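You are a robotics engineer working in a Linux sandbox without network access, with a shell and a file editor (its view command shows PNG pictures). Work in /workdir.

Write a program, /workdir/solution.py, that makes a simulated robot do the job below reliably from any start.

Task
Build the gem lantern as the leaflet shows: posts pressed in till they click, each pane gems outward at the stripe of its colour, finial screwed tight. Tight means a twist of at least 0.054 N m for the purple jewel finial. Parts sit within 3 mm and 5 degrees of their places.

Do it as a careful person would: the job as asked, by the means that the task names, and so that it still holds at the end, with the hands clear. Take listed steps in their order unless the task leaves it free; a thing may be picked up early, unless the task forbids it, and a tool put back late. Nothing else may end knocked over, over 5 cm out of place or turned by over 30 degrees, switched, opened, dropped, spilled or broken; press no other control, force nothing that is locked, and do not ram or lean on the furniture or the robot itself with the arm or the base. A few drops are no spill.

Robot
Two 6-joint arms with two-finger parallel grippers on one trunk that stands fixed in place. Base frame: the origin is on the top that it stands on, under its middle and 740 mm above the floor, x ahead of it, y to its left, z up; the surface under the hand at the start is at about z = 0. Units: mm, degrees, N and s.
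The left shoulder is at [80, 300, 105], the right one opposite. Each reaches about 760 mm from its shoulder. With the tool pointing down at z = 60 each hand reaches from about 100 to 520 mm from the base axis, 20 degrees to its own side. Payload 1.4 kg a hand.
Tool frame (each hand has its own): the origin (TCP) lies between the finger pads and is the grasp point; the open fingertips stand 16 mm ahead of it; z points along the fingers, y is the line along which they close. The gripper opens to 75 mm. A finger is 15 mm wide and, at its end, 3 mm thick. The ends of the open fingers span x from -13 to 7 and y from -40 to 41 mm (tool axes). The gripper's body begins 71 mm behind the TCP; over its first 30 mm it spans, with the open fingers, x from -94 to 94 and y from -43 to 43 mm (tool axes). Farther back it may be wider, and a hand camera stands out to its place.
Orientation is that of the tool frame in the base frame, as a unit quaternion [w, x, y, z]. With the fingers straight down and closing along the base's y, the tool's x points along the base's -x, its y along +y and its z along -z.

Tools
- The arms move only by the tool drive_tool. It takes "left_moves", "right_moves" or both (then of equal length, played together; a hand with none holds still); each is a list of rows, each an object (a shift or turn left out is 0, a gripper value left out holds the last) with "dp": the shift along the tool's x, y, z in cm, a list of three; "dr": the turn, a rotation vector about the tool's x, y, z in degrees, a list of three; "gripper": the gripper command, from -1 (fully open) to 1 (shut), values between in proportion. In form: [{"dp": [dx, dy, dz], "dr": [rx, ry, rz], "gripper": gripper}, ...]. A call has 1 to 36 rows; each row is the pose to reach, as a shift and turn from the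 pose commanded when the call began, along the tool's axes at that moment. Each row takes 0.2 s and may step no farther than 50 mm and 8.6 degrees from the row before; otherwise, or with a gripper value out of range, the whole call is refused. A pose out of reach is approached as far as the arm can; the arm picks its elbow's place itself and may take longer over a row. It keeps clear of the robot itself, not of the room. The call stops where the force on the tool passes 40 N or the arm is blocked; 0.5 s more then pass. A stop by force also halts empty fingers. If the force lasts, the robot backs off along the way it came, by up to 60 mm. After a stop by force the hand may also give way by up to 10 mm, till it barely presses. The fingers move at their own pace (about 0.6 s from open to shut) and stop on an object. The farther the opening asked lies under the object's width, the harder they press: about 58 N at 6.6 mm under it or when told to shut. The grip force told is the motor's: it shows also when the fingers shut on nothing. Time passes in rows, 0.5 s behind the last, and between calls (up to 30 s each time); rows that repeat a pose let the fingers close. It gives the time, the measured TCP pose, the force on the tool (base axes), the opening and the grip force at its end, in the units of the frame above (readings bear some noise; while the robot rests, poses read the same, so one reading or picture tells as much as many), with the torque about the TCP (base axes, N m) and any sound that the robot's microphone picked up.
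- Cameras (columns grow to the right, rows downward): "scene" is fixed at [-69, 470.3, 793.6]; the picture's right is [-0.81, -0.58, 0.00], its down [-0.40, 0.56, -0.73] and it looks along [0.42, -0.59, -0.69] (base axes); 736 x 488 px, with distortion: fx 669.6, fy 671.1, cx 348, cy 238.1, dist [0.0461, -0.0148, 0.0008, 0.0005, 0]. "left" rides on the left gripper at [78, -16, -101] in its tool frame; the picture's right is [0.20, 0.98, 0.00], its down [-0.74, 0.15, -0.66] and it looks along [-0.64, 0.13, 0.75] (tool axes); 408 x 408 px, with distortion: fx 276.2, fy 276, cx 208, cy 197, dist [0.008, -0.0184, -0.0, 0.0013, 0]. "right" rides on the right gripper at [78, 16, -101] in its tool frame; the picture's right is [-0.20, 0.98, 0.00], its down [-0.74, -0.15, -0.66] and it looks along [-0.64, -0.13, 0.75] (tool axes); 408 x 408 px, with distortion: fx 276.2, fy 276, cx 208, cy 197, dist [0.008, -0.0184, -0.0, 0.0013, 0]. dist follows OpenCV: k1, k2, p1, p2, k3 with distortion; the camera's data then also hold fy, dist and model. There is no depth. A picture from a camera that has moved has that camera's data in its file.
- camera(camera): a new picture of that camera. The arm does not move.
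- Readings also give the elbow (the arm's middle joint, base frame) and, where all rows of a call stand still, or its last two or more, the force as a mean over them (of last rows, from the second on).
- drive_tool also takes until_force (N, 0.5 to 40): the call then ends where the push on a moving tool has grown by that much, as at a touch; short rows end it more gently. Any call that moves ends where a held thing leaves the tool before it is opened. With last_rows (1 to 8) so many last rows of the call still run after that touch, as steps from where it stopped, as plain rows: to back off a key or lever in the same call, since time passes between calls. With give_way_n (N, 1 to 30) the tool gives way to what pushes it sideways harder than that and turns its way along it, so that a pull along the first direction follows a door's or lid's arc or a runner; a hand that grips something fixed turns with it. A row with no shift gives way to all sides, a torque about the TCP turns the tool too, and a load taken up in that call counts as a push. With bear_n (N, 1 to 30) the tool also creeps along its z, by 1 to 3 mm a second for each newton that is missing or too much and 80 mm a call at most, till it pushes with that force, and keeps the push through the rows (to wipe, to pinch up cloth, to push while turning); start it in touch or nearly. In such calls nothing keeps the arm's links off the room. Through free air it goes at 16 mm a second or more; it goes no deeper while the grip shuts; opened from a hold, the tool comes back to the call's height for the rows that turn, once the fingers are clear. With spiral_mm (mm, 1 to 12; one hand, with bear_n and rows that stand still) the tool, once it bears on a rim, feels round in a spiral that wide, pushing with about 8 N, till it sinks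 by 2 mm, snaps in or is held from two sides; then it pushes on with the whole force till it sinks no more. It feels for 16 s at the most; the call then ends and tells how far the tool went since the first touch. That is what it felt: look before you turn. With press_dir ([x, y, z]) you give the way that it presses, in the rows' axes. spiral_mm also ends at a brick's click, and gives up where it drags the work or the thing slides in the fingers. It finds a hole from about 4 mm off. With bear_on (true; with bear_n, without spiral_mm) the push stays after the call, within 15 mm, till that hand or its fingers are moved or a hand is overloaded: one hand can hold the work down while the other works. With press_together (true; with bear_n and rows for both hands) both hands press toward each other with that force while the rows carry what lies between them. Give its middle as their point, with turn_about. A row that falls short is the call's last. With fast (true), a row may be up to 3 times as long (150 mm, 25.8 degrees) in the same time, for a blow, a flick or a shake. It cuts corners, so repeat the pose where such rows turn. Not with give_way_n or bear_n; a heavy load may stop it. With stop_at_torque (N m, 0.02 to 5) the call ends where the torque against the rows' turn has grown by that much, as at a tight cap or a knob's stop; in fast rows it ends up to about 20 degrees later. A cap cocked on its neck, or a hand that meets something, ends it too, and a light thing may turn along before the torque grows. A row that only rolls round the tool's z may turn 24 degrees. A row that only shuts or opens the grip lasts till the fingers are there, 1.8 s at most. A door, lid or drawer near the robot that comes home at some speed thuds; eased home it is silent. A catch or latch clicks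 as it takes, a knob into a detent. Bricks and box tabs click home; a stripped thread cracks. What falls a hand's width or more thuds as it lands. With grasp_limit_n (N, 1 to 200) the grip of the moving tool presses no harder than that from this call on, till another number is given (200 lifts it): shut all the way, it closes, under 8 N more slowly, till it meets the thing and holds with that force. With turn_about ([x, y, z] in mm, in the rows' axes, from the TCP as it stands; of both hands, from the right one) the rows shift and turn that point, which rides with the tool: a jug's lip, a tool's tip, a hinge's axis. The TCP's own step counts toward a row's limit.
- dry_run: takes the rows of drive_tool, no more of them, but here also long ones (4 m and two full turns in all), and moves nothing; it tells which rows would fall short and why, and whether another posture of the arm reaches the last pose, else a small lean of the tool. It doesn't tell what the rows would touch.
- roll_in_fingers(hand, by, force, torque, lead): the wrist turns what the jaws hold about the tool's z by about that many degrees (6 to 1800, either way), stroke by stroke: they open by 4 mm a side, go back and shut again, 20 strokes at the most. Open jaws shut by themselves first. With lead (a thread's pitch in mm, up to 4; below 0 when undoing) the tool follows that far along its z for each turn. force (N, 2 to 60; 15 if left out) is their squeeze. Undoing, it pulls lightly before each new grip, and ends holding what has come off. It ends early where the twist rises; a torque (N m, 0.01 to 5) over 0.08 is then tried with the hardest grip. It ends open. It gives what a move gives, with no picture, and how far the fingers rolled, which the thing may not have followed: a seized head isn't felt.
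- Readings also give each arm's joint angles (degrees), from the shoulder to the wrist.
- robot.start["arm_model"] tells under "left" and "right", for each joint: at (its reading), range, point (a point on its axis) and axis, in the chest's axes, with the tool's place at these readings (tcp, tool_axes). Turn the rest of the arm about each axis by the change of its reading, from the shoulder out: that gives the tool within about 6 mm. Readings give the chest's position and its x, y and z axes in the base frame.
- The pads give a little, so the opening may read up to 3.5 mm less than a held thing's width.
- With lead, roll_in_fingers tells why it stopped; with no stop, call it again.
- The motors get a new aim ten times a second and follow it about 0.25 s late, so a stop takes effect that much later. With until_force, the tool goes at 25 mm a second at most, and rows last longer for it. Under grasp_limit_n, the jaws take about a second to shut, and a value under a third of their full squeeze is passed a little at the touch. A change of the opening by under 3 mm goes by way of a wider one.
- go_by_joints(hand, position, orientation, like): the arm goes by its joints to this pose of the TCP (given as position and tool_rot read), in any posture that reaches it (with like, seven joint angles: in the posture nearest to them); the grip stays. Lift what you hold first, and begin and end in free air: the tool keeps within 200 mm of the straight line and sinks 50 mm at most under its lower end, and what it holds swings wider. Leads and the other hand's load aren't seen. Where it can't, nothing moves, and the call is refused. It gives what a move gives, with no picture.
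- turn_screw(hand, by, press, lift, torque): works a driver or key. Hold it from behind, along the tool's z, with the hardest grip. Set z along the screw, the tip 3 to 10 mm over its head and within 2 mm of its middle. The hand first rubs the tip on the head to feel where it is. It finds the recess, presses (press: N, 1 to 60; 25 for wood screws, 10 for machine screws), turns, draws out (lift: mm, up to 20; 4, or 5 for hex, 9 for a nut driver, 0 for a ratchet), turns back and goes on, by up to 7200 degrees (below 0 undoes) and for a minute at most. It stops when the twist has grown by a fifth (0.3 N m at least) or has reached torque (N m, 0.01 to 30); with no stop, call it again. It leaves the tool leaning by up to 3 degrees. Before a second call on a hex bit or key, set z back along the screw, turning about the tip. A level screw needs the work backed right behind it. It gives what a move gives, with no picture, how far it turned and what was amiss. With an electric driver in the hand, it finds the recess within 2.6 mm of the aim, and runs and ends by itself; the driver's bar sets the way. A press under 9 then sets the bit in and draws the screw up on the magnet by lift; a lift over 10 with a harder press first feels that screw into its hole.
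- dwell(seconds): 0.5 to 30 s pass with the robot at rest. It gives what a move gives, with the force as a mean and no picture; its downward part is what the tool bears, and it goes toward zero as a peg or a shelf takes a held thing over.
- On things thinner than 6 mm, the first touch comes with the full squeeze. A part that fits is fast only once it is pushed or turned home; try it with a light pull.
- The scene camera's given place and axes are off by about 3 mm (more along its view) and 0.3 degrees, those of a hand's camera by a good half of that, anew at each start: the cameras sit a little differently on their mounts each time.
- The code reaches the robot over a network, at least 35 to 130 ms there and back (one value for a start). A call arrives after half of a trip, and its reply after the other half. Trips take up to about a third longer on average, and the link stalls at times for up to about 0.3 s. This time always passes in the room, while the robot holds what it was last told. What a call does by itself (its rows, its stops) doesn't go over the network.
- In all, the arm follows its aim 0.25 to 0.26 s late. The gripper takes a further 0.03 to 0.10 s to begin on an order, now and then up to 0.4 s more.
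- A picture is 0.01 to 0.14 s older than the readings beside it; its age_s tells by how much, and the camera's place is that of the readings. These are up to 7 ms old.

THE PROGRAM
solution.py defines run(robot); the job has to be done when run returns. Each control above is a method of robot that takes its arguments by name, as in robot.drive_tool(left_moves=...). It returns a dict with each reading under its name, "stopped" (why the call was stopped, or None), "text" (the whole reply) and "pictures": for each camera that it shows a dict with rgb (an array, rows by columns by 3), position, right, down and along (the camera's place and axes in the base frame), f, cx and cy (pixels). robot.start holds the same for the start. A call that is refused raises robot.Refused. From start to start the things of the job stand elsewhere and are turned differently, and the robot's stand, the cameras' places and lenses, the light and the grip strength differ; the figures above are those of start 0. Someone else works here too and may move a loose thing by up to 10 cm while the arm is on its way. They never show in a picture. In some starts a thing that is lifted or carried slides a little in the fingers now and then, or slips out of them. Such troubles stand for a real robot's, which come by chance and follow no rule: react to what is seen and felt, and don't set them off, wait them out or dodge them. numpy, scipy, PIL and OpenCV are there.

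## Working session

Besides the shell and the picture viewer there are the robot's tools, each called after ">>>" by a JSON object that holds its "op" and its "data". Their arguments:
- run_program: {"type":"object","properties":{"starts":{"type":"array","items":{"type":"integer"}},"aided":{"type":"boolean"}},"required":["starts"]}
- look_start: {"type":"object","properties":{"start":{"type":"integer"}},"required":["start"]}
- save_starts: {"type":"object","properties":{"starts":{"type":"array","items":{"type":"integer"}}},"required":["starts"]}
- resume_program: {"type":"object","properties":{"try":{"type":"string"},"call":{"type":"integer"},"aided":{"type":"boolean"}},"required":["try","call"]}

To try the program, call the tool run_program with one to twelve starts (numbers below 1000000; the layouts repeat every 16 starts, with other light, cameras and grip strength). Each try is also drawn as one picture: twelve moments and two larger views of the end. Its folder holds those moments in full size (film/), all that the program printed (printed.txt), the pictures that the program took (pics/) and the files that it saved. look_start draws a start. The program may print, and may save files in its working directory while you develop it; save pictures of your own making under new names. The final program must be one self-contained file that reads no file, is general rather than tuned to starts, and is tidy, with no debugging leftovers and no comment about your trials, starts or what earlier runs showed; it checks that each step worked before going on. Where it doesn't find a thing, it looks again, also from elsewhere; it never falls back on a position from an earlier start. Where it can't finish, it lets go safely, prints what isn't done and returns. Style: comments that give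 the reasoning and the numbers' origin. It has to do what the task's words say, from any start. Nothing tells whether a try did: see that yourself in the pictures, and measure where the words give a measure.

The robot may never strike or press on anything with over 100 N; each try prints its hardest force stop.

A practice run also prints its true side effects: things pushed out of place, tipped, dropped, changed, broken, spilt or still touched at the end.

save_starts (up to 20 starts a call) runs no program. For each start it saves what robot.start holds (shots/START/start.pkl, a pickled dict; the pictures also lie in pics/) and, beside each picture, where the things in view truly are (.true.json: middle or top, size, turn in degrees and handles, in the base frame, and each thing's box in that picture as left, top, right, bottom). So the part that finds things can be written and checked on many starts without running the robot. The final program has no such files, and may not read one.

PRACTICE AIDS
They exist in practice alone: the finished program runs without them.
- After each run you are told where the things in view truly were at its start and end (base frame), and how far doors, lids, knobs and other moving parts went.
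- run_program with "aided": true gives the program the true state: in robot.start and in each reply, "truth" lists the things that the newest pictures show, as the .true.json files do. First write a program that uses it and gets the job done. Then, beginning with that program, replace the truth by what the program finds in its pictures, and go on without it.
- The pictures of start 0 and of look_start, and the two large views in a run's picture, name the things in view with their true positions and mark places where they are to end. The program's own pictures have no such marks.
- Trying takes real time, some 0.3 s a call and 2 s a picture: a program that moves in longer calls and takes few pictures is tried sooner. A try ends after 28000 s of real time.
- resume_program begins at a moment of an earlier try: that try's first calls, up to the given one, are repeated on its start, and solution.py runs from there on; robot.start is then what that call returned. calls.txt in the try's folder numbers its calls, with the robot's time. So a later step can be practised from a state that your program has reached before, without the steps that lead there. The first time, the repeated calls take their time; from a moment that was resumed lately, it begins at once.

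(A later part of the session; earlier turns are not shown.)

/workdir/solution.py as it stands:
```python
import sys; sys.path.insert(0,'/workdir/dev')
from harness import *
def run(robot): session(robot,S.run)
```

>>> {"op": "run_program", "data": {"starts": [0,3,4,6,10,13], "aided": true}}

```text
start 0: the program ran to its end; ended at 1004 s after 563 calls; force stops 0; side effects: none; picture: runs/019_start0/film.png
truly, at the start (base frame, mm): battery candle middle [415.0, -174.0, 38.0], turned 106.0 degrees; blue gem pane middle [403.0, 105.0, 58.0], turned -90.0 degrees; yellow gem pane middle [403.0, -15.0, 58.0], turned -90.0 degrees; green gem pane middle [403.0, -395.0, 58.0], turned -90.0 degrees; red gem pane middle [403.0, -515.0, 58.0], turned -90.0 degrees; black lantern roof middle [219.0, -448.0, 40.0], turned -41.0 degrees; grooved corner post middle [260.0, 110.0, 70.0], turned -90.0 degrees; grooved corner post middle [260.0, 60.0, 70.0], turned -90.0 degrees; grooved corner post middle [260.0, 10.0, 70.0], turned -90.0 degrees; grooved corner post middle [260.0, -40.0, 70.0], turned -90.0 degrees; white washing basket middle [415.0, 340.0, 30.0], turned -90.0 degrees; pink t-shirt middle [314.0, 335.0, 36.0], its own corners (two of the hem, then the upper outer ends) [[307.0, 399.0, 5.0], [294.0, 367.0, 6.0], [333.0, 257.0, 5.0], [282.0, 413.0, 6.0]], the middle of its top edge [346.0, 394.0, 37.0], 20% lying open; black lantern plinth middle [310.0, -205.0, 21.0], turned -90.0 degrees; lantern project board middle [345.0, -205.0, 16.0], turned -90.0 degrees; yellow t-shirt middle [558.0, 335.0, 36.0], its own corners (two of the hem, then the upper outer ends) [[551.0, 399.0, 5.0], [538.0, 367.0, 6.0], [577.0, 257.0, 5.0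], [526.0, 413.0, 6.0]], the middle of its top edge [590.0, 394.0, 37.0], 20% lying open; gem lantern leaflet middle [636.0, -110.0, 133.0], turned -89.0 degrees
truly, at the end (base frame, mm): blue gem pane middle [355.0, -206.0, 82.0], turned 90.0 degrees; yellow gem pane middle [310.0, -159.0, 82.0], turned 179.0 degrees; red gem pane middle [263.0, -204.0, 82.0], turned -90.0 degrees; black lantern roof middle [309.0, -205.0, 156.0], turned -1.0 degrees; grooved corner post middle [264.0, -160.0, 77.0], turned -180.0 degrees; grooved corner post middle [354.0, -160.0, 77.0], turned -180.0 degrees; grooved corner post middle [264.0, -250.0, 77.0], turned -180.0 degrees; purple jewel finial middle [309.0, -205.0, 195.0], turned -83.0 degrees; pink t-shirt middle [314.0, 335.0, 36.0], its own corners (two of the hem, then the upper outer ends) [[307.0, 399.0, 5.0], [294.0, 367.0, 6.0], [333.0, 257.0, 5.0], [282.0, 413.0, 6.0]], the middle of its top edge [346.0, 394.0, 37.0], 20% lying open; black lantern plinth middle [309.0, -205.0, 21.0], turned -90.0 degrees; white washing basket middle [415.0, 340.0, 30.0], turned -90.0 degrees; lantern project board middle [345.0, -205.0, 16.0], turned -90.0 degrees; yellow t-shirt middle [558.0, 335.0, 36.0], its own corners (two of the hem, then the upper outer ends) [[551.0, 399.0, 5.0], [538.0, 367.0, 6.0], [577.0, 257.0, 5.0], [526.0, 413.0, 6.0]], the middle of its top edge [590.0, 394.0, 37.0], 20% lying open
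562 The finial bears a twist of 0.24 N m
563 Done: the lantern is built
calls 563 real 1571 cpu 38

start 3: the program ran to its end; ended at 681 s after 352 calls; force stops 0; side effects: none; picture: runs/019_start3/film.png
truly, at the start (base frame, mm): battery candle middle [198.0, -141.0, 33.0], turned -179.0 degrees; blue gem pane middle [403.0, 205.0, 58.0], turned -90.0 degrees; yellow gem pane middle [403.0, 85.0, 58.0], turned -90.0 degrees; green gem pane middle [403.0, -295.0, 58.0], turned -90.0 degrees; red gem pane middle [403.0, -415.0, 58.0], turned -90.0 degrees; black lantern roof middle [194.0, -317.0, 38.0], turned -13.0 degrees; grooved corner post middle [260.0, 210.0, 70.0], turned -90.0 degrees; grooved corner post middle [260.0, 160.0, 70.0], turned -90.0 degrees; grooved corner post middle [260.0, 110.0, 70.0], turned -90.0 degrees; grooved corner post middle [260.0, 60.0, 70.0], turned -90.0 degrees; purple jewel finial middle [259.0, -582.0, 13.0], turned 2.0 degrees; white washing basket middle [415.0, 440.0, 30.0], turned -90.0 degrees; pink t-shirt middle [314.0, 435.0, 36.0], its own corners (two of the hem, then the upper outer ends) [[307.0, 499.0, 5.0], [294.0, 467.0, 6.0], [333.0, 357.0, 5.0], [282.0, 513.0, 6.0]], the middle of its top edge [346.0, 494.0, 37.0], 20% lying open; yellow t-shirt middle [558.0, 435.0, 36.0], its own corners (two of the hem, then the upper outer ends) [[551.0, 499.0, 5.0], [538.0, 467.0, 6.0], [577.0, 357.0, 5.0], [526.0, 513.0, 6.0]], the middle of its top edge [590.0, 494.0, 37.0], 20% lying open; black lantern plinth middle [310.0, -105.0, 21.0], turned -90.0 degrees; lantern project board middle [345.0, -105.0, 16.0], turned -90.0 degrees
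truly, at the end (base frame, mm): blue gem pane middle [356.0, -104.0, 82.0], turned 90.0 degrees; yellow gem pane middle [310.0, -59.0, 82.0], turned 180.0 degrees; green gem pane middle [310.0, -151.0, 82.0], turned 1.0 degrees; red gem pane middle [264.0, -105.0, 82.0], turned -90.0 degrees; black lantern roof middle [310.0, -105.0, 156.0], turned -90.0 degrees; grooved corner post middle [264.0, -60.0, 77.0], turned -180.0 degrees; grooved corner post middle [354.0, -59.0, 77.0], turned -89.0 degrees; grooved corner post middle [265.0, -150.0, 77.0], turned 179.0 degrees; grooved corner post middle [355.0, -149.0, 77.0], turned -180.0 degrees; purple jewel finial middle [259.0, -582.0, 13.0], turned 2.0 degrees; pink t-shirt middle [314.0, 435.0, 36.0], its own corners (two of the hem, then the upper outer ends) [[307.0, 499.0, 5.0], [294.0, 467.0, 6.0], [333.0, 357.0, 5.0], [282.0, 513.0, 6.0]], the middle of its top edge [346.0, 494.0, 37.0], 20% lying open; white washing basket middle [415.0, 440.0, 30.0], turned -90.0 degrees; black lantern plinth middle [310.0, -105.0, 21.0], turned -90.0 degrees
349 Neither hand can take the finial to its place
350 Neither hand can take the finial to its place
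351 Neither hand can take the finial to its place
351 Gave up: neither hand can take the finial to its place
352 Not done: finial
calls 352 real 1018 cpu 42

start 4: the program ran to its end; ended at 534 s after 281 calls; force stops 1, the hardest at 40 N; side effects: lantern green is still touched; picture: runs/019_start4/film.png
truly, at the start (base frame, mm): battery candle middle [334.0, -20.0, 38.0], turned -102.0 degrees; blue gem pane middle [403.0, 405.0, 58.0], turned -90.0 degrees; yellow gem pane middle [403.0, 285.0, 58.0], turned -90.0 degrees; green gem pane middle [403.0, -95.0, 58.0], turned -90.0 degrees; red gem pane middle [403.0, -215.0, 58.0], turned -90.0 degrees; black lantern roof middle [285.0, -150.0, 40.0], turned -90.0 degrees; grooved corner post middle [260.0, 410.0, 70.0], turned -90.0 degrees; grooved corner post middle [260.0, 360.0, 70.0], turned -90.0 degrees; grooved corner post middle [260.0, 310.0, 70.0], turned -90.0 degrees; grooved corner post middle [260.0, 260.0, 70.0], turned -90.0 degrees; purple jewel finial middle [230.0, -269.0, 25.0], turned 161.0 degrees; black lantern plinth middle [310.0, 95.0, 21.0], turned -90.0 degrees; lantern project board middle [345.0, 95.0, 16.0], turned -90.0 degrees; gem lantern leaflet middle [633.0, 200.0, 133.0], turned -97.0 degrees; pink t-shirt middle [314.0, 635.0, 36.0], its own corners (two of the hem, then the upper outer ends) [[307.0, 699.0, 5.0], [294.0, 667.0, 6.0], [333.0, 557.0, 5.0], [282.0, 713.0, 6.0]], the middle of its top edge [346.0, 694.0, 37.0], 20% lying open; white washing basket middle [415.0, 640.0, 30.0], turned -90.0 degrees
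truly, at the end (base frame, mm): blue gem pane middle [358.0, 96.0, 82.0], turned 90.0 degrees; green gem pane middle [239.0, 396.0, 267.0], turned 26.0 degrees; black lantern roof middle [287.0, -148.0, 40.0], turned -90.0 degrees; grooved corner post middle [267.0, 52.0, 77.0], turned -179.0 degrees; grooved corner post middle [357.0, 52.0, 77.0], turned -90.0 degrees; purple jewel finial middle [233.0, -267.0, 25.0], turned 161.0 degrees; pink t-shirt middle [314.0, 635.0, 36.0], its own corners (two of the hem, then the upper outer ends) [[307.0, 699.0, 5.0], [294.0, 667.0, 6.0], [333.0, 557.0, 5.0], [282.0, 713.0, 6.0]], the middle of its top edge [346.0, 694.0, 37.0], 20% lying open; black lantern plinth middle [312.0, 97.0, 21.0], turned -90.0 degrees; lantern project board middle [347.0, 97.0, 16.0], turned -90.0 degrees; white washing basket middle [415.0, 640.0, 30.0], turned -90.0 degrees
42 The left hand was stopped on its way
280 The left hand can't reach [  94. -189.  133.]
280 Gave up: the left hand can't reach [  94. -189.  133.]
281 Not done: green pane, roof, finial
calls 281 real 700 cpu 31

start 6: the program ran to its end; ended at 655 s after 341 calls; force stops 0; side effects: none; picture: runs/019_start6/film.png
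truly, at the start (base frame, mm): battery candle middle [406.0, -172.0, 38.0], turned 97.0 degrees; blue gem pane middle [353.0, 455.0, 58.0], turned -90.0 degrees; yellow gem pane middle [353.0, 335.0, 58.0], turned -90.0 degrees; green gem pane middle [353.0, -45.0, 58.0], turned -90.0 degrees; red gem pane middle [353.0, -165.0, 58.0], turned -90.0 degrees; black lantern roof middle [243.0, -51.0, 40.0], turned -107.0 degrees; grooved corner post middle [210.0, 460.0, 70.0], turned -90.0 degrees; grooved corner post middle [210.0, 410.0, 70.0], turned -90.0 degrees; grooved corner post middle [210.0, 360.0, 70.0], turned -90.0 degrees; grooved corner post middle [210.0, 310.0, 70.0], turned -90.0 degrees; purple jewel finial middle [243.0, -247.0, 25.0], turned -46.0 degrees; pink t-shirt middle [264.0, 685.0, 36.0], its own corners (two of the hem, then the upper outer ends) [[257.0, 749.0, 5.0], [244.0, 717.0, 6.0], [283.0, 607.0, 5.0], [232.0, 763.0, 6.0]], the middle of its top edge [296.0, 744.0, 37.0], 20% lying open; white washing basket middle [365.0, 690.0, 30.0], turned -90.0 degrees; yellow t-shirt middle [508.0, 685.0, 36.0], its own corners (two of the hem, then the upper outer ends) [[501.0, 749.0, 5.0], [488.0, 717.0, 6.0], [527.0, 607.0, 5.0], [476.0, 763.0, 6.0]], the middle of its top edge [540.0, 744.0, 37.0], 20% lying open; black lantern plinth middle [260.0, 145.0, 21.0], turned -90.0 degrees; lantern project board middle [295.0, 145.0, 16.0], turned -90.0 degrees
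truly, at the end (base frame, mm): green gem pane middle [260.0, 99.0, 82.0], turned 1.0 degrees; red gem pane middle [214.0, 146.0, 82.0], turned -91.0 degrees; black lantern roof middle [260.0, 146.0, 156.0], turned -90.0 degrees; grooved corner post middle [215.0, 190.0, 77.0], turned -179.0 degrees; grooved corner post middle [215.0, 100.0, 77.0], turned -180.0 degrees; grooved corner post middle [305.0, 100.0, 77.0], turned -90.0 degrees; black lantern plinth middle [260.0, 145.0, 21.0], turned -90.0 degrees; lantern project board middle [295.0, 145.0, 16.0], turned -90.0 degrees; pink t-shirt middle [264.0, 685.0, 36.0], its own corners (two of the hem, then the upper outer ends) [[257.0, 749.0, 5.0], [244.0, 717.0, 6.0], [283.0, 607.0, 5.0], [232.0, 763.0, 6.0]], the middle of its top edge [296.0, 744.0, 37.0], 20% lying open
338 The left hand finds no clear way
339 The left hand finds no clear way
340 The left hand finds no clear way
340 Gave up: the left hand finds no clear way
341 Not done: finial
calls 341 real 933 cpu 40

start 10: the program ran to its end; ended at 1198 s after 777 calls; force stops 0; side effects: none; picture: runs/019_start10/film.png
truly, at the start (base frame, mm): battery candle middle [438.0, -303.0, 38.0], turned 157.0 degrees; blue gem pane middle [403.0, 105.0, 58.0], turned -90.0 degrees; yellow gem pane middle [403.0, -15.0, 58.0], turned -90.0 degrees; green gem pane middle [403.0, -395.0, 58.0], turned -90.0 degrees; red gem pane middle [403.0, -515.0, 58.0], turned -90.0 degrees; black lantern roof middle [198.0, -379.0, 38.0], turned -163.0 degrees; grooved corner post middle [260.0, 110.0, 70.0], turned -90.0 degrees; grooved corner post middle [260.0, 60.0, 70.0], turned -90.0 degrees; grooved corner post middle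 [260.0, 10.0, 70.0], turned -90.0 degrees; grooved corner post middle [260.0, -40.0, 70.0], turned -90.0 degrees; purple jewel finial middle [292.0, -683.0, 13.0], turned -7.0 degrees; white washing basket middle [415.0, 340.0, 30.0], turned -90.0 degrees; pink t-shirt middle [314.0, 335.0, 36.0], its own corners (two of the hem, then the upper outer ends) [[307.0, 399.0, 5.0], [294.0, 367.0, 6.0], [333.0, 257.0, 5.0], [282.0, 413.0, 6.0]], the middle of its top edge [346.0, 394.0, 37.0], 20% lying open; black lantern plinth middle [310.0, -205.0, 21.0], turned -90.0 degrees; lantern project board middle [345.0, -205.0, 16.0], turned -90.0 degrees; yellow t-shirt middle [558.0, 335.0, 36.0], its own corners (two of the hem, then the upper outer ends) [[551.0, 399.0, 5.0], [538.0, 367.0, 6.0], [577.0, 257.0, 5.0], [526.0, 413.0, 6.0]], the middle of its top edge [590.0, 394.0, 37.0], 20% lying open
truly, at the end (base frame, mm): blue gem pane middle [358.0, -206.0, 82.0], turned 90.0 degrees; red gem pane middle [266.0, -205.0, 82.0], turned -90.0 degrees; black lantern roof middle [312.0, -206.0, 156.0], turned 180.0 degrees; grooved corner post middle [267.0, -161.0, 77.0], turned -179.0 degrees; grooved corner post middle [267.0, -251.0, 77.0], turned -180.0 degrees; purple jewel finial middle [312.0, -206.0, 195.0], turned 25.0 degrees; pink t-shirt middle [314.0, 335.0, 36.0], its own corners (two of the hem, then the upper outer ends) [[307.0, 399.0, 5.0], [294.0, 367.0, 6.0], [333.0, 257.0, 5.0], [282.0, 413.0, 6.0]], the middle of its top edge [346.0, 394.0, 37.0], 20% lying open; white washing basket middle [415.0, 340.0, 30.0], turned -90.0 degrees; black lantern plinth middle [312.0, -206.0, 21.0], turned -90.0 degrees; lantern project board middle [347.0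, -206.0, 16.0], turned -90.0 degrees; yellow t-shirt middle [558.0, 335.0, 36.0], its own corners (two of the hem, then the upper outer ends) [[551.0, 399.0, 5.0], [538.0, 367.0, 6.0], [577.0, 257.0, 5.0], [526.0, 413.0, 6.0]], the middle of its top edge [590.0, 394.0, 37.0], 20% lying open
776 The finial bears a twist of 0.22 N m
777 Done: the lantern is built
calls 777 real 1853 cpu 36

start 13: the program ran to its end; ended at 923 s after 462 calls; force stops 0; side effects: none; picture: runs/019_start13/film.png
truly, at the start (base frame, mm): battery candle middle [234.0, -187.0, 38.0], turned 142.0 degrees; blue gem pane middle [403.0, 255.0, 58.0], turned -90.0 degrees; yellow gem pane middle [403.0, 135.0, 58.0], turned -90.0 degrees; green gem pane middle [403.0, -245.0, 58.0], turned -90.0 degrees; red gem pane middle [403.0, -365.0, 58.0], turned -90.0 degrees; black lantern roof middle [239.0, -346.0, 40.0], turned 17.0 degrees; grooved corner post middle [260.0, 260.0, 70.0], turned -90.0 degrees; grooved corner post middle [260.0, 210.0, 70.0], turned -90.0 degrees; grooved corner post middle [260.0, 160.0, 70.0], turned -90.0 degrees; grooved corner post middle [260.0, 110.0, 70.0], turned -90.0 degrees; white washing basket middle [415.0, 490.0, 30.0], turned -90.0 degrees; pink t-shirt middle [314.0, 485.0, 36.0], its own corners (two of the hem, then the upper outer ends) [[307.0, 549.0, 5.0], [294.0, 517.0, 6.0], [333.0, 407.0, 5.0], [282.0, 563.0, 6.0]], the middle of its top edge [346.0, 544.0, 37.0], 20% lying open; yellow t-shirt middle [558.0, 485.0, 36.0], its own corners (two of the hem, then the upper outer ends) [[551.0, 549.0, 5.0], [538.0, 517.0, 6.0], [577.0, 407.0, 5.0], [526.0, 563.0, 6.0]], the middle of its top edge [590.0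, 544.0, 37.0], 20% lying open; black lantern plinth middle [310.0, -55.0, 21.0], turned -90.0 degrees; lantern project board middle [345.0, -55.0, 16.0], turned -90.0 degrees; gem lantern leaflet middle [598.0, 8.0, 133.0], turned -91.0 degrees
truly, at the end (base frame, mm): battery candle middle [310.0, -55.0, 54.0], turned 24.0 degrees; blue gem pane middle [356.0, -55.0, 82.0], turned 89.0 degrees; yellow gem pane middle [310.0, -9.0, 82.0], turned 179.0 degrees; green gem pane middle [310.0, -101.0, 82.0], turned -1.0 degrees; red gem pane middle [264.0, -55.0, 82.0], turned -91.0 degrees; black lantern roof middle [310.0, -55.0, 156.0], turned 179.0 degrees; grooved corner post middle [265.0, -10.0, 77.0], turned 179.0 degrees; grooved corner post middle [355.0, -10.0, 77.0], turned -92.0 degrees; grooved corner post middle [265.0, -100.0, 77.0], turned 179.0 degrees; grooved corner post middle [354.0, -100.0, 77.0], turned 179.0 degrees; purple jewel finial middle [310.0, -55.0, 195.0], turned -98.0 degrees; pink t-shirt middle [314.0, 485.0, 36.0], its own corners (two of the hem, then the upper outer ends) [[307.0, 549.0, 5.0], [294.0, 517.0, 6.0], [333.0, 407.0, 5.0], [282.0, 563.0, 6.0]], the middle of its top edge [346.0, 544.0, 37.0], 20% lying open; white washing basket middle [415.0, 490.0, 30.0], turned -90.0 degrees; black lantern plinth middle [310.0, -55.0, 21.0], turned -91.0 degrees
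461 The finial bears a twist of 0.20 N m
462 Done: the lantern is built
calls 462 real 1313 cpu 40
```

```bash
cd /workdir && wc -l src/*.py && ls runs | tail -20 && cat dev/use.sh && cat dev/dg.py
```

```text
   13 src/00_head.py
  136 src/10_geom.py
  168 src/20_shapes.py
  181 src/30_vision.py
  268 src/40_world.py
  107 src/50_room.py
  193 src/60_arm.py
  169 src/70_find.py
  191 src/75_scout.py
  162 src/80_plan.py
  277 src/85_handle.py
  136 src/90_screw.py
   85 src/95_run.py
 2086 total
008_start5
009_start5
010_start5
011_start5
012_start5
013_start5
014_start5
015_start5
016_start5
017_start5
018_start0
018_start11
018_start3
018_start5
019_start0
019_start10
019_start13
019_start3
019_start4
019_start6
#!/bin/bash
# use.sh [RUN N] | final : freezes src and writes solution.py
cd /workdir; rm -rf frozen; cp -r src frozen
if [ "$1" = final ]; then cat src/*.py > solution.py
else
echo "import sys; sys.path.insert(0,'/workdir/dev')
from harness import *" > solution.py
if [ -n "$1" ]; then echo "def run(robot): resumed(robot,'$1',$2)" >> solution.py; else echo "def run(robot): session(robot,S.run)" >> solution.py; fi
fi
cat src/*.py > tmp/whole.py; python -m pyflakes tmp/whole.py 2>/dev/null || python tmp/whole.py
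import sys,re,glob
for r in sys.argv[1:]:
  for d in sorted(glob.glob('/workdir/runs/'+r)):
    n=t=0;out=[];pe=0
    for l in open(d+'/out.txt'):
        m=re.match(r'(\d+) ',l)
        if m: n=int(m[1])
        m=re.search(r' t(\d+) ',l)
        if m: t=int(m[1])
        l=re.sub(r' +',' ',l.strip()).replace('[ ','[')
        if 'PIC' in l and ('approach' in l): pe+=1
        if 'thread_pane>bring' in l or 'spiral_mm' in l: pe+=1
        if l.startswith('PLAN'): pl=l[l.index('['):].replace("'",'').replace('right','r').replace('left','l').replace(', ',' ')[1:-1]
        if l.startswith('SEATED'): out.append(f'{n} t{t} {l[7:]} {pl} tries {pe}');pe=0
        if l.startswith('!') or 'TRUE black lantern plinth' in l or 'ON_STUD False' in l or 'Traceback' in l or 'leant' in l or 'thud' in l: out.append(f'{n} t{t} {l[-150:]}')
        if 'STOP' in l: out.append(f'{n} t{t} '+l.split()[2]+' '+l[l.index('STOP'):][:110])
    print('==',d.split('/')[-1]);print('\n'.join(out))
```

```bash
cd /workdir && cat src/00_head.py src/10_geom.py src/20_shapes.py
```

```text
"""Builds the gem lantern."""
import collections
import functools
import heapq
import itertools

import cv2
import numpy as np
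from scipy import ndimage
from scipy.spatial import ConvexHull
from scipy.spatial.transform import Rotation


# ---------------------------------------------------------------- frames and arm kinematics
# A pose is a 4x4 matrix; lengths are in mm, angles in degrees.

UP = np.array([0.0, 0.0, 1.0])
HANDS = ("right", "left")
SIDE = {"left": 1, "right": -1}
OTHER = {"left": "right", "right": "left"}


def norm(v):
    return np.linalg.norm(v, axis=-1)


def unit(v):
    v = np.asarray(v, float)
    return v / np.maximum(norm(v), 1e-9)[..., None]


def shift(*xyz):
    pose = np.eye(4)
    pose[:3, 3] = np.hstack(xyz)
    return pose


def turn(*vector):
    """The pose that turns about a rotation vector."""
    pose = np.eye(4)
    pose[:3, :3] = cv2.Rodrigues(np.radians(np.hstack(vector).astype(float)))[0]
    return pose


def about(axis, angle):
    """Turns about the x, y or z axis (0, 1, 2); an array of angles gives a stack of poses."""
    angle = np.radians(angle)
    pose = np.zeros(np.shape(angle) + (4, 4)) + np.eye(4)
    i, j = (axis + 1) % 3, (axis + 2) % 3
    pose[..., i, i] = pose[..., j, j] = np.cos(angle)
    pose[..., j, i] = np.sin(angle)
    pose[..., i, j] = -np.sin(angle)
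    return pose


def yawed(angle):
    return about(2, angle)


def nudge(six):
    """A shift and a rotation vector as a pose."""
    return shift(six[:3]) @ turn(six[3:])


def rotvec(pose):
    return Rotation.from_matrix(pose[..., :3, :3]).as_rotvec(degrees=True)


def inv(pose):
    return np.linalg.inv(pose)


def at(pose):
    return pose[..., :3, 3]


def carry(pose, points):
    """Points (rows) of a pose's frame in its parent's frame; also for a stack of poses."""
    turned = np.asarray(points, float) @ np.swapaxes(pose[..., :3, :3], -1, -2)
    return turned + (at(pose) if pose.ndim == 2 else at(pose)[..., None, :])


def tilt_of(pose):
    return np.degrees(np.arccos(np.clip(pose[..., 2, 2], -1, 1)))


def yaw_of(pose):
    return np.degrees(np.arctan2(pose[1, 0] - pose[0, 1], pose[0, 0] + pose[1, 1]))


def wrap(angle, period=360.0):
    return (angle + period / 2) % period - period / 2


def pivot(point, rotation):
    return shift(point) @ rotation @ shift(-np.asarray(point))


# Link lengths, as they follow from the points and axes in robot.start["arm_model"].
ARM_FOOT = np.array([60.0, 300.0, 105.0])
SHOULDER_OUT, UPPER_ARM, FOREARM, FOREARM_BEND, WRIST_LINK = 20.0, 264.0, 252.24, 13.76, 74.0
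WRIST_TO_TCP = np.array([44.0, 0.0, 166.5])
JOINT_RANGE = np.array([[-148, 173], [-88, 118], [2, 175], [-88, 88], [2, 178], [-118, 118]], float)


def link_frames(hand, joints):
    """Frames at the foot, shoulder, elbow, the wrist's three joints and the TCP."""
    q = np.moveaxis(np.asarray(joints, float), -1, 0)
    mirror = -SIDE[hand]
    steps = [shift(ARM_FOOT * [1, SIDE[hand], 1]) @ about(2, mirror * q[0]),
             shift(SHOULDER_OUT, 0, 0) @ about(1, q[1]),
             shift(0, 0, UPPER_ARM) @ about(1, q[2] - FOREARM_BEND),
             shift(0, 0, FOREARM) @ about(1, q[3] + FOREARM_BEND),
             shift(0, 0, WRIST_LINK) @ about(0, mirror * (q[4] - 90)),
             about(2, mirror * q[5]),
             shift(WRIST_TO_TCP)]
    return list(itertools.accumulate(steps, np.matmul))


def forward(hand, joints):
    return link_frames(hand, joints)[-1]


def inverse(hand, tool):
    """Joint angles (elbow up) for a tool pose or a stack of them; NaN beyond the arm's length."""
    mirror = -SIDE[hand]
    wrist = at(tool) - tool[..., :3, :3] @ WRIST_TO_TCP - ARM_FOOT * [1, SIDE[hand], 1]
    heading = np.degrees(np.arctan2(wrist[..., 1], wrist[..., 0]))
    local = yawed(-heading) @ tool
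    swing = np.degrees(np.arcsin(np.clip(-local[..., 1, 2], -1, 1)))
    roll = np.degrees(np.arctan2(local[..., 1, 0], local[..., 1, 1]))
    pitch = np.arctan2(local[..., 0, 2], local[..., 2, 2]) % (2 * np.pi)
    out = norm(wrist[..., :2]) - SHOULDER_OUT - WRIST_LINK * np.sin(pitch)
    rise = wrist[..., 2] - WRIST_LINK * np.cos(pitch)
    with np.errstate(invalid="ignore"):
        bend = np.arccos((out**2 + rise**2 - UPPER_ARM**2 - FOREARM**2) / (2 * UPPER_ARM * FOREARM))
    shoulder = np.degrees(np.arctan2(out, rise)
                          - np.arctan2(FOREARM * np.sin(bend), UPPER_ARM + FOREARM * np.cos(bend)))
    elbow = np.degrees(bend) + FOREARM_BEND
    return np.stack([mirror * heading, shoulder, elbow, np.degrees(pitch) - shoulder - elbow,
                     90 + mirror * swing, mirror * roll], -1)


def joint_room(joints):
    """Degrees left to the nearest joint end; negative where the pose can't be reached."""
    room = np.minimum(joints - JOINT_RANGE[:, 0], JOINT_RANGE[:, 1] - joints).min(-1)
    return np.nan_to_num(room, nan=-99.0)


# ---------------------------------------------------------------- shapes of the kit and the robot
# Sizes were measured in close pictures, with the plinth's 132 mm top as the ruler.

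# Rough colours in full light. Only the direction of a change between two of them is used.
COLOUR = {"black": (52, 50, 48), "hole": (20, 19, 18), "wood": (215, 180, 128),
          "brown": (135, 95, 55), "white": (200, 188, 162), "steel": (120, 116, 106),
          "red": (194, 72, 76), "green": (60, 131, 65), "blue": (50, 82, 160),
          "yellow": (225, 186, 58), "purple": (96, 45, 123), "brass": (140, 98, 42),
          "room": (170, 168, 152), "robot": (40, 40, 40),
          "red gems": (110, 28, 24), "green gems": (50, 88, 36), "blue gems": (48, 60, 105),
          "yellow gems": (140, 104, 22)}
PAINTS = list(COLOUR)


def log_colour(rgb):
    """Log brightness and two log colour ratios: shade changes only the first of them."""
    mix = np.array([[0.33, 0.34, 0.33], [1.0, -1.0, 0.0], [0.5, 0.5, -1.0]], np.float32)
    return np.log(np.asarray(rgb, np.float32) + 14) @ mix.T


PAINT_TONE = log_colour([COLOUR[paint] for paint in PAINTS])


class Solid:
    """A convex piece of one colour: its face planes and its edges."""

    def __init__(self, corners, paint):
        self.corners = np.asarray(corners, float)
        self.paint = PAINTS.index(paint)
        self.middle = (self.corners.min(0) + self.corners.max(0)) / 2
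        self.radius = norm(self.corners - self.middle).max()
        hull = ConvexHull(self.corners)
        self.planes = np.unique(hull.equations.round(5) + 0.0, axis=0)
        self.edges = []
        for face, neighbours in enumerate(hull.neighbors):
            for corner, other in enumerate(neighbours):
                normals = hull.equations[[face, other], :3]
                if face < other and normals[0] @ normals[1] < 0.9999:
                    ends = self.corners[np.delete(hull.simplices[face], corner)]
                    self.edges.append((*ends, *normals))


def block(x, y, z, paint, pose=np.eye(4)):
    return Solid(carry(pose, list(itertools.product(x, y, z))), paint)


def lathe(sides, profile, paint):
    """A regular polygon swept along z through (half width across the flats, height) pairs."""
    angles = (np.arange(sides) + 0.5) * 2 * np.pi / sides
    ring = np.c_[np.cos(angles), np.sin(angles)] / np.cos(np.pi / sides)
    return Solid([(*(r * corner), z) for r, z in profile for corner in ring], paint)


class Shape:
    """Solids in one frame, with points along their edges to match against pictures."""

    def __init__(self, solids):
        self.solids = solids
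        self.corners = np.vstack([solid.corners for solid in solids])
        self.middle = (self.corners.min(0) + self.corners.max(0)) / 2
        self.bulk = solids[0].middle * UP  # the middle of the main piece, for shapes round z
        rows = []
        for number, solid in enumerate(solids):
            for start, end, first, second in solid.edges:
                length = norm(end - start)
                count = int(np.clip(length / 2.5, 1, 40))
                line = len(rows)
                rows += [(*(start + (end - start) * (i + 0.5) / count), *unit(end - start), *first,
                          *second, length / count, number, line) for i in range(count)]
        rows = np.array(rows)
        self.point, self.along, self.first, self.second = np.split(rows[:, :12], 4, axis=1)
        self.spacing = rows[:, 12]
        self.solid, self.line = rows[:, 13:].T.astype(int)


QUARTERS = [yawed(90 * k) for k in range(4)]
BOARD_TOP, PLINTH_TOP, RACK_TOP, HOLDER_TOP = 9.0, 33.0, 26.0, 31.0
BOARD_X, BOARD_Y = (-95.0, 165.0), (-400.0, 400.0)
WALL_X, WALL_Y = 465.0, -570.0  # the table stands in a corner; 5 mm short of its edges there
SOCKET, POST_HEIGHT, TENON, RECESS_DEPTH = 45.0, 100.0, 12.0, 8.0
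PANE_EDGE, PANE_HEIGHT = 39.4, 98.0
# The board's frame has its origin on the table under the plinth's middle; x points to the blue
# stripe and y to the yellow one.
STRIPE_YAW = {"blue": 0, "yellow": 90, "red": 180, "green": -90}
RACK_X, RACK_Y = -50.0, (165.0, 215.0, 265.0, 315.0)
HOLDER_X, HOLDER_Y = 95.3, (310.0, 190.0, -190.0, -310.0)
HOLDERS = [shift(HOLDER_X, y, BOARD_TOP) @ yawed(180) @ about(1, 1.5) for y in HOLDER_Y]


def board_shape():
    """The board with the posts' rack and the two slotted blocks of each pane's holder."""
    solids = [block(BOARD_X, BOARD_Y, (0, BOARD_TOP), "wood"),
              block((RACK_X - 16, RACK_X + 16), (145.5, 334.5), (BOARD_TOP, RACK_TOP), "brown")]
    for y, side in itertools.product(HOLDER_Y, (-1, 1)):
        solids.append(block((HOLDER_X - 11.7, HOLDER_X + 11.7), (y + 30.5 * side, y + 44.5 * side),
                            (BOARD_TOP, HOLDER_TOP), "brown"))
    return Shape(solids)


def plinth_shape():
    """Origin at the middle of the top. Stripes and sockets are drawn as thin layers."""
    solids = [block((-66, 66), (-66, 66), (BOARD_TOP - PLINTH_TOP, 0), "black")]
    for colour, yaw in STRIPE_YAW.items():
        solids.append(block((50.2, 63.7), (-30.1, 30.1), (-1, 0.1), colour, yawed(yaw)))
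        solids.append(block((39.5, 50.5), (39.5, 50.5), (-1, 0.1), "hole", yawed(yaw)))
    return Shape(solids)


def post_shape():
    """Origin at the shoulder. Four ribs form the grooves, which open into funnels at the top."""
    rib = [(x, y, z) for *span, z in ((2.2, 9, 0), (2.2, 9, 95.2), (4.1, 7.85, POST_HEIGHT))
           for x in span for y in span]
    return Shape([Solid(carry(quarter, rib), "black") for quarter in QUARTERS]
                 + [lathe(4, [(4.6, 0), (4.6, POST_HEIGHT)], "black"),
                    lathe(4, [(4.9, -TENON), (4.9, 0)], "black")])


def pane_shape(colour):
    """Origin at the middle of the lower edge; the gems face +x."""
    return Shape([block((-1.5, 1.5), (-PANE_EDGE, PANE_EDGE), (0, PANE_HEIGHT), "white"),
                  block((1.4, 1.7), (-30, 30), (2.3, 95), colour + " gems")])


BOARD = board_shape()
PLINTH = plinth_shape()
POST = post_shape()
CANDLE = Shape([lathe(24, [(19, 0), (19, 36)], "white"),
                lathe(12, [(2, 37), (4, 42), (4, 46), (0.8, 57)], "brass")])
# The roof's underside is a tray whose chamfered rim leads it onto the posts from 3 mm off.
TRAY_DEPTH, KNOB_TOP, STUD, THREAD, THREAD_PITCH = 8.0, 54.0, 8.0, 6.0, 1.0
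ROOF = Shape([lathe(4, [(60, 0), (60, 11.1), (16, 34)], "black"),
              lathe(4, [(14, 34), (14, KNOB_TOP)], "black"),
              lathe(8, [(3, KNOB_TOP), (3, KNOB_TOP + STUD - 1), (2, KNOB_TOP + STUD)], "steel")])
FINIAL = Shape([lathe(8, [(8.5, 9), (12, 14), (12, 24.3), (5.3, 32)], "purple"),
                lathe(16, [(8.5, 0), (8.5, 9)], "brass")])
# An A3 card that leans back by 27 degrees; origin at the middle of its lower edge.
LEAFLET = Shape([block((0, 3), (-211, 211), (-2, 297), "white", about(1, 27.0))])


def finger_corners(side):
    """A finger with its pad at y = 0: a wedge that widens and thickens toward the hand."""
    sections = ((16, -7, 3), (-14, -32, 7), (-52, -66, 23), (-71, -94, 23))
    return np.array([(x, side * y, z) for z, back, thick in sections
                     for x in (back, 7) for y in (0, thick)], float)


def padded(corners, margin):
    return Solid([corner + margin * step for corner in np.asarray(corners, float)
                  for step in np.vstack([np.eye(3), -np.eye(3)])], "robot")


def box_corners(x, y, z):
    return np.array(list(itertools.product(x, y, z)), float)


# What the robot hides in a picture, with a margin for how well its place is known.
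FINGER_MASK = {side: Shape([padded(finger_corners(side)[:12], 3)]) for side in (-1, 1)}
PALM_MASK = Shape([padded(box_corners((-94, 7), (-62, 62), (-100, -55)), 4)])
WRIST_MASK = Shape([padded(box_corners((-80, -10), (-35, 35), (-200, -100)), 10),
                    padded(box_corners((-15, 105), (-30, 30), (-130, -92)), 10)])
LINK_MASKS = [Shape([padded(box_corners((-50, 50), (-45, 45), z), 15)])
              for z in ((-105, 30), (-20, UPPER_ARM + 20), (-30, FOREARM + 20), (-30, 100))]
# In the base frame: the pole between the arms with its foot, and the plates under the arms.
STAND = Shape([lathe(8, [(60, 0), (60, 75)], "robot"),
               block((-25, 30), (-22, 22), (0, 500), "robot", about(1, -16.0)),
               *(block((15, 105), (190 * side, 410 * side), (0, 8), "robot") for side in (-1, 1))])
```

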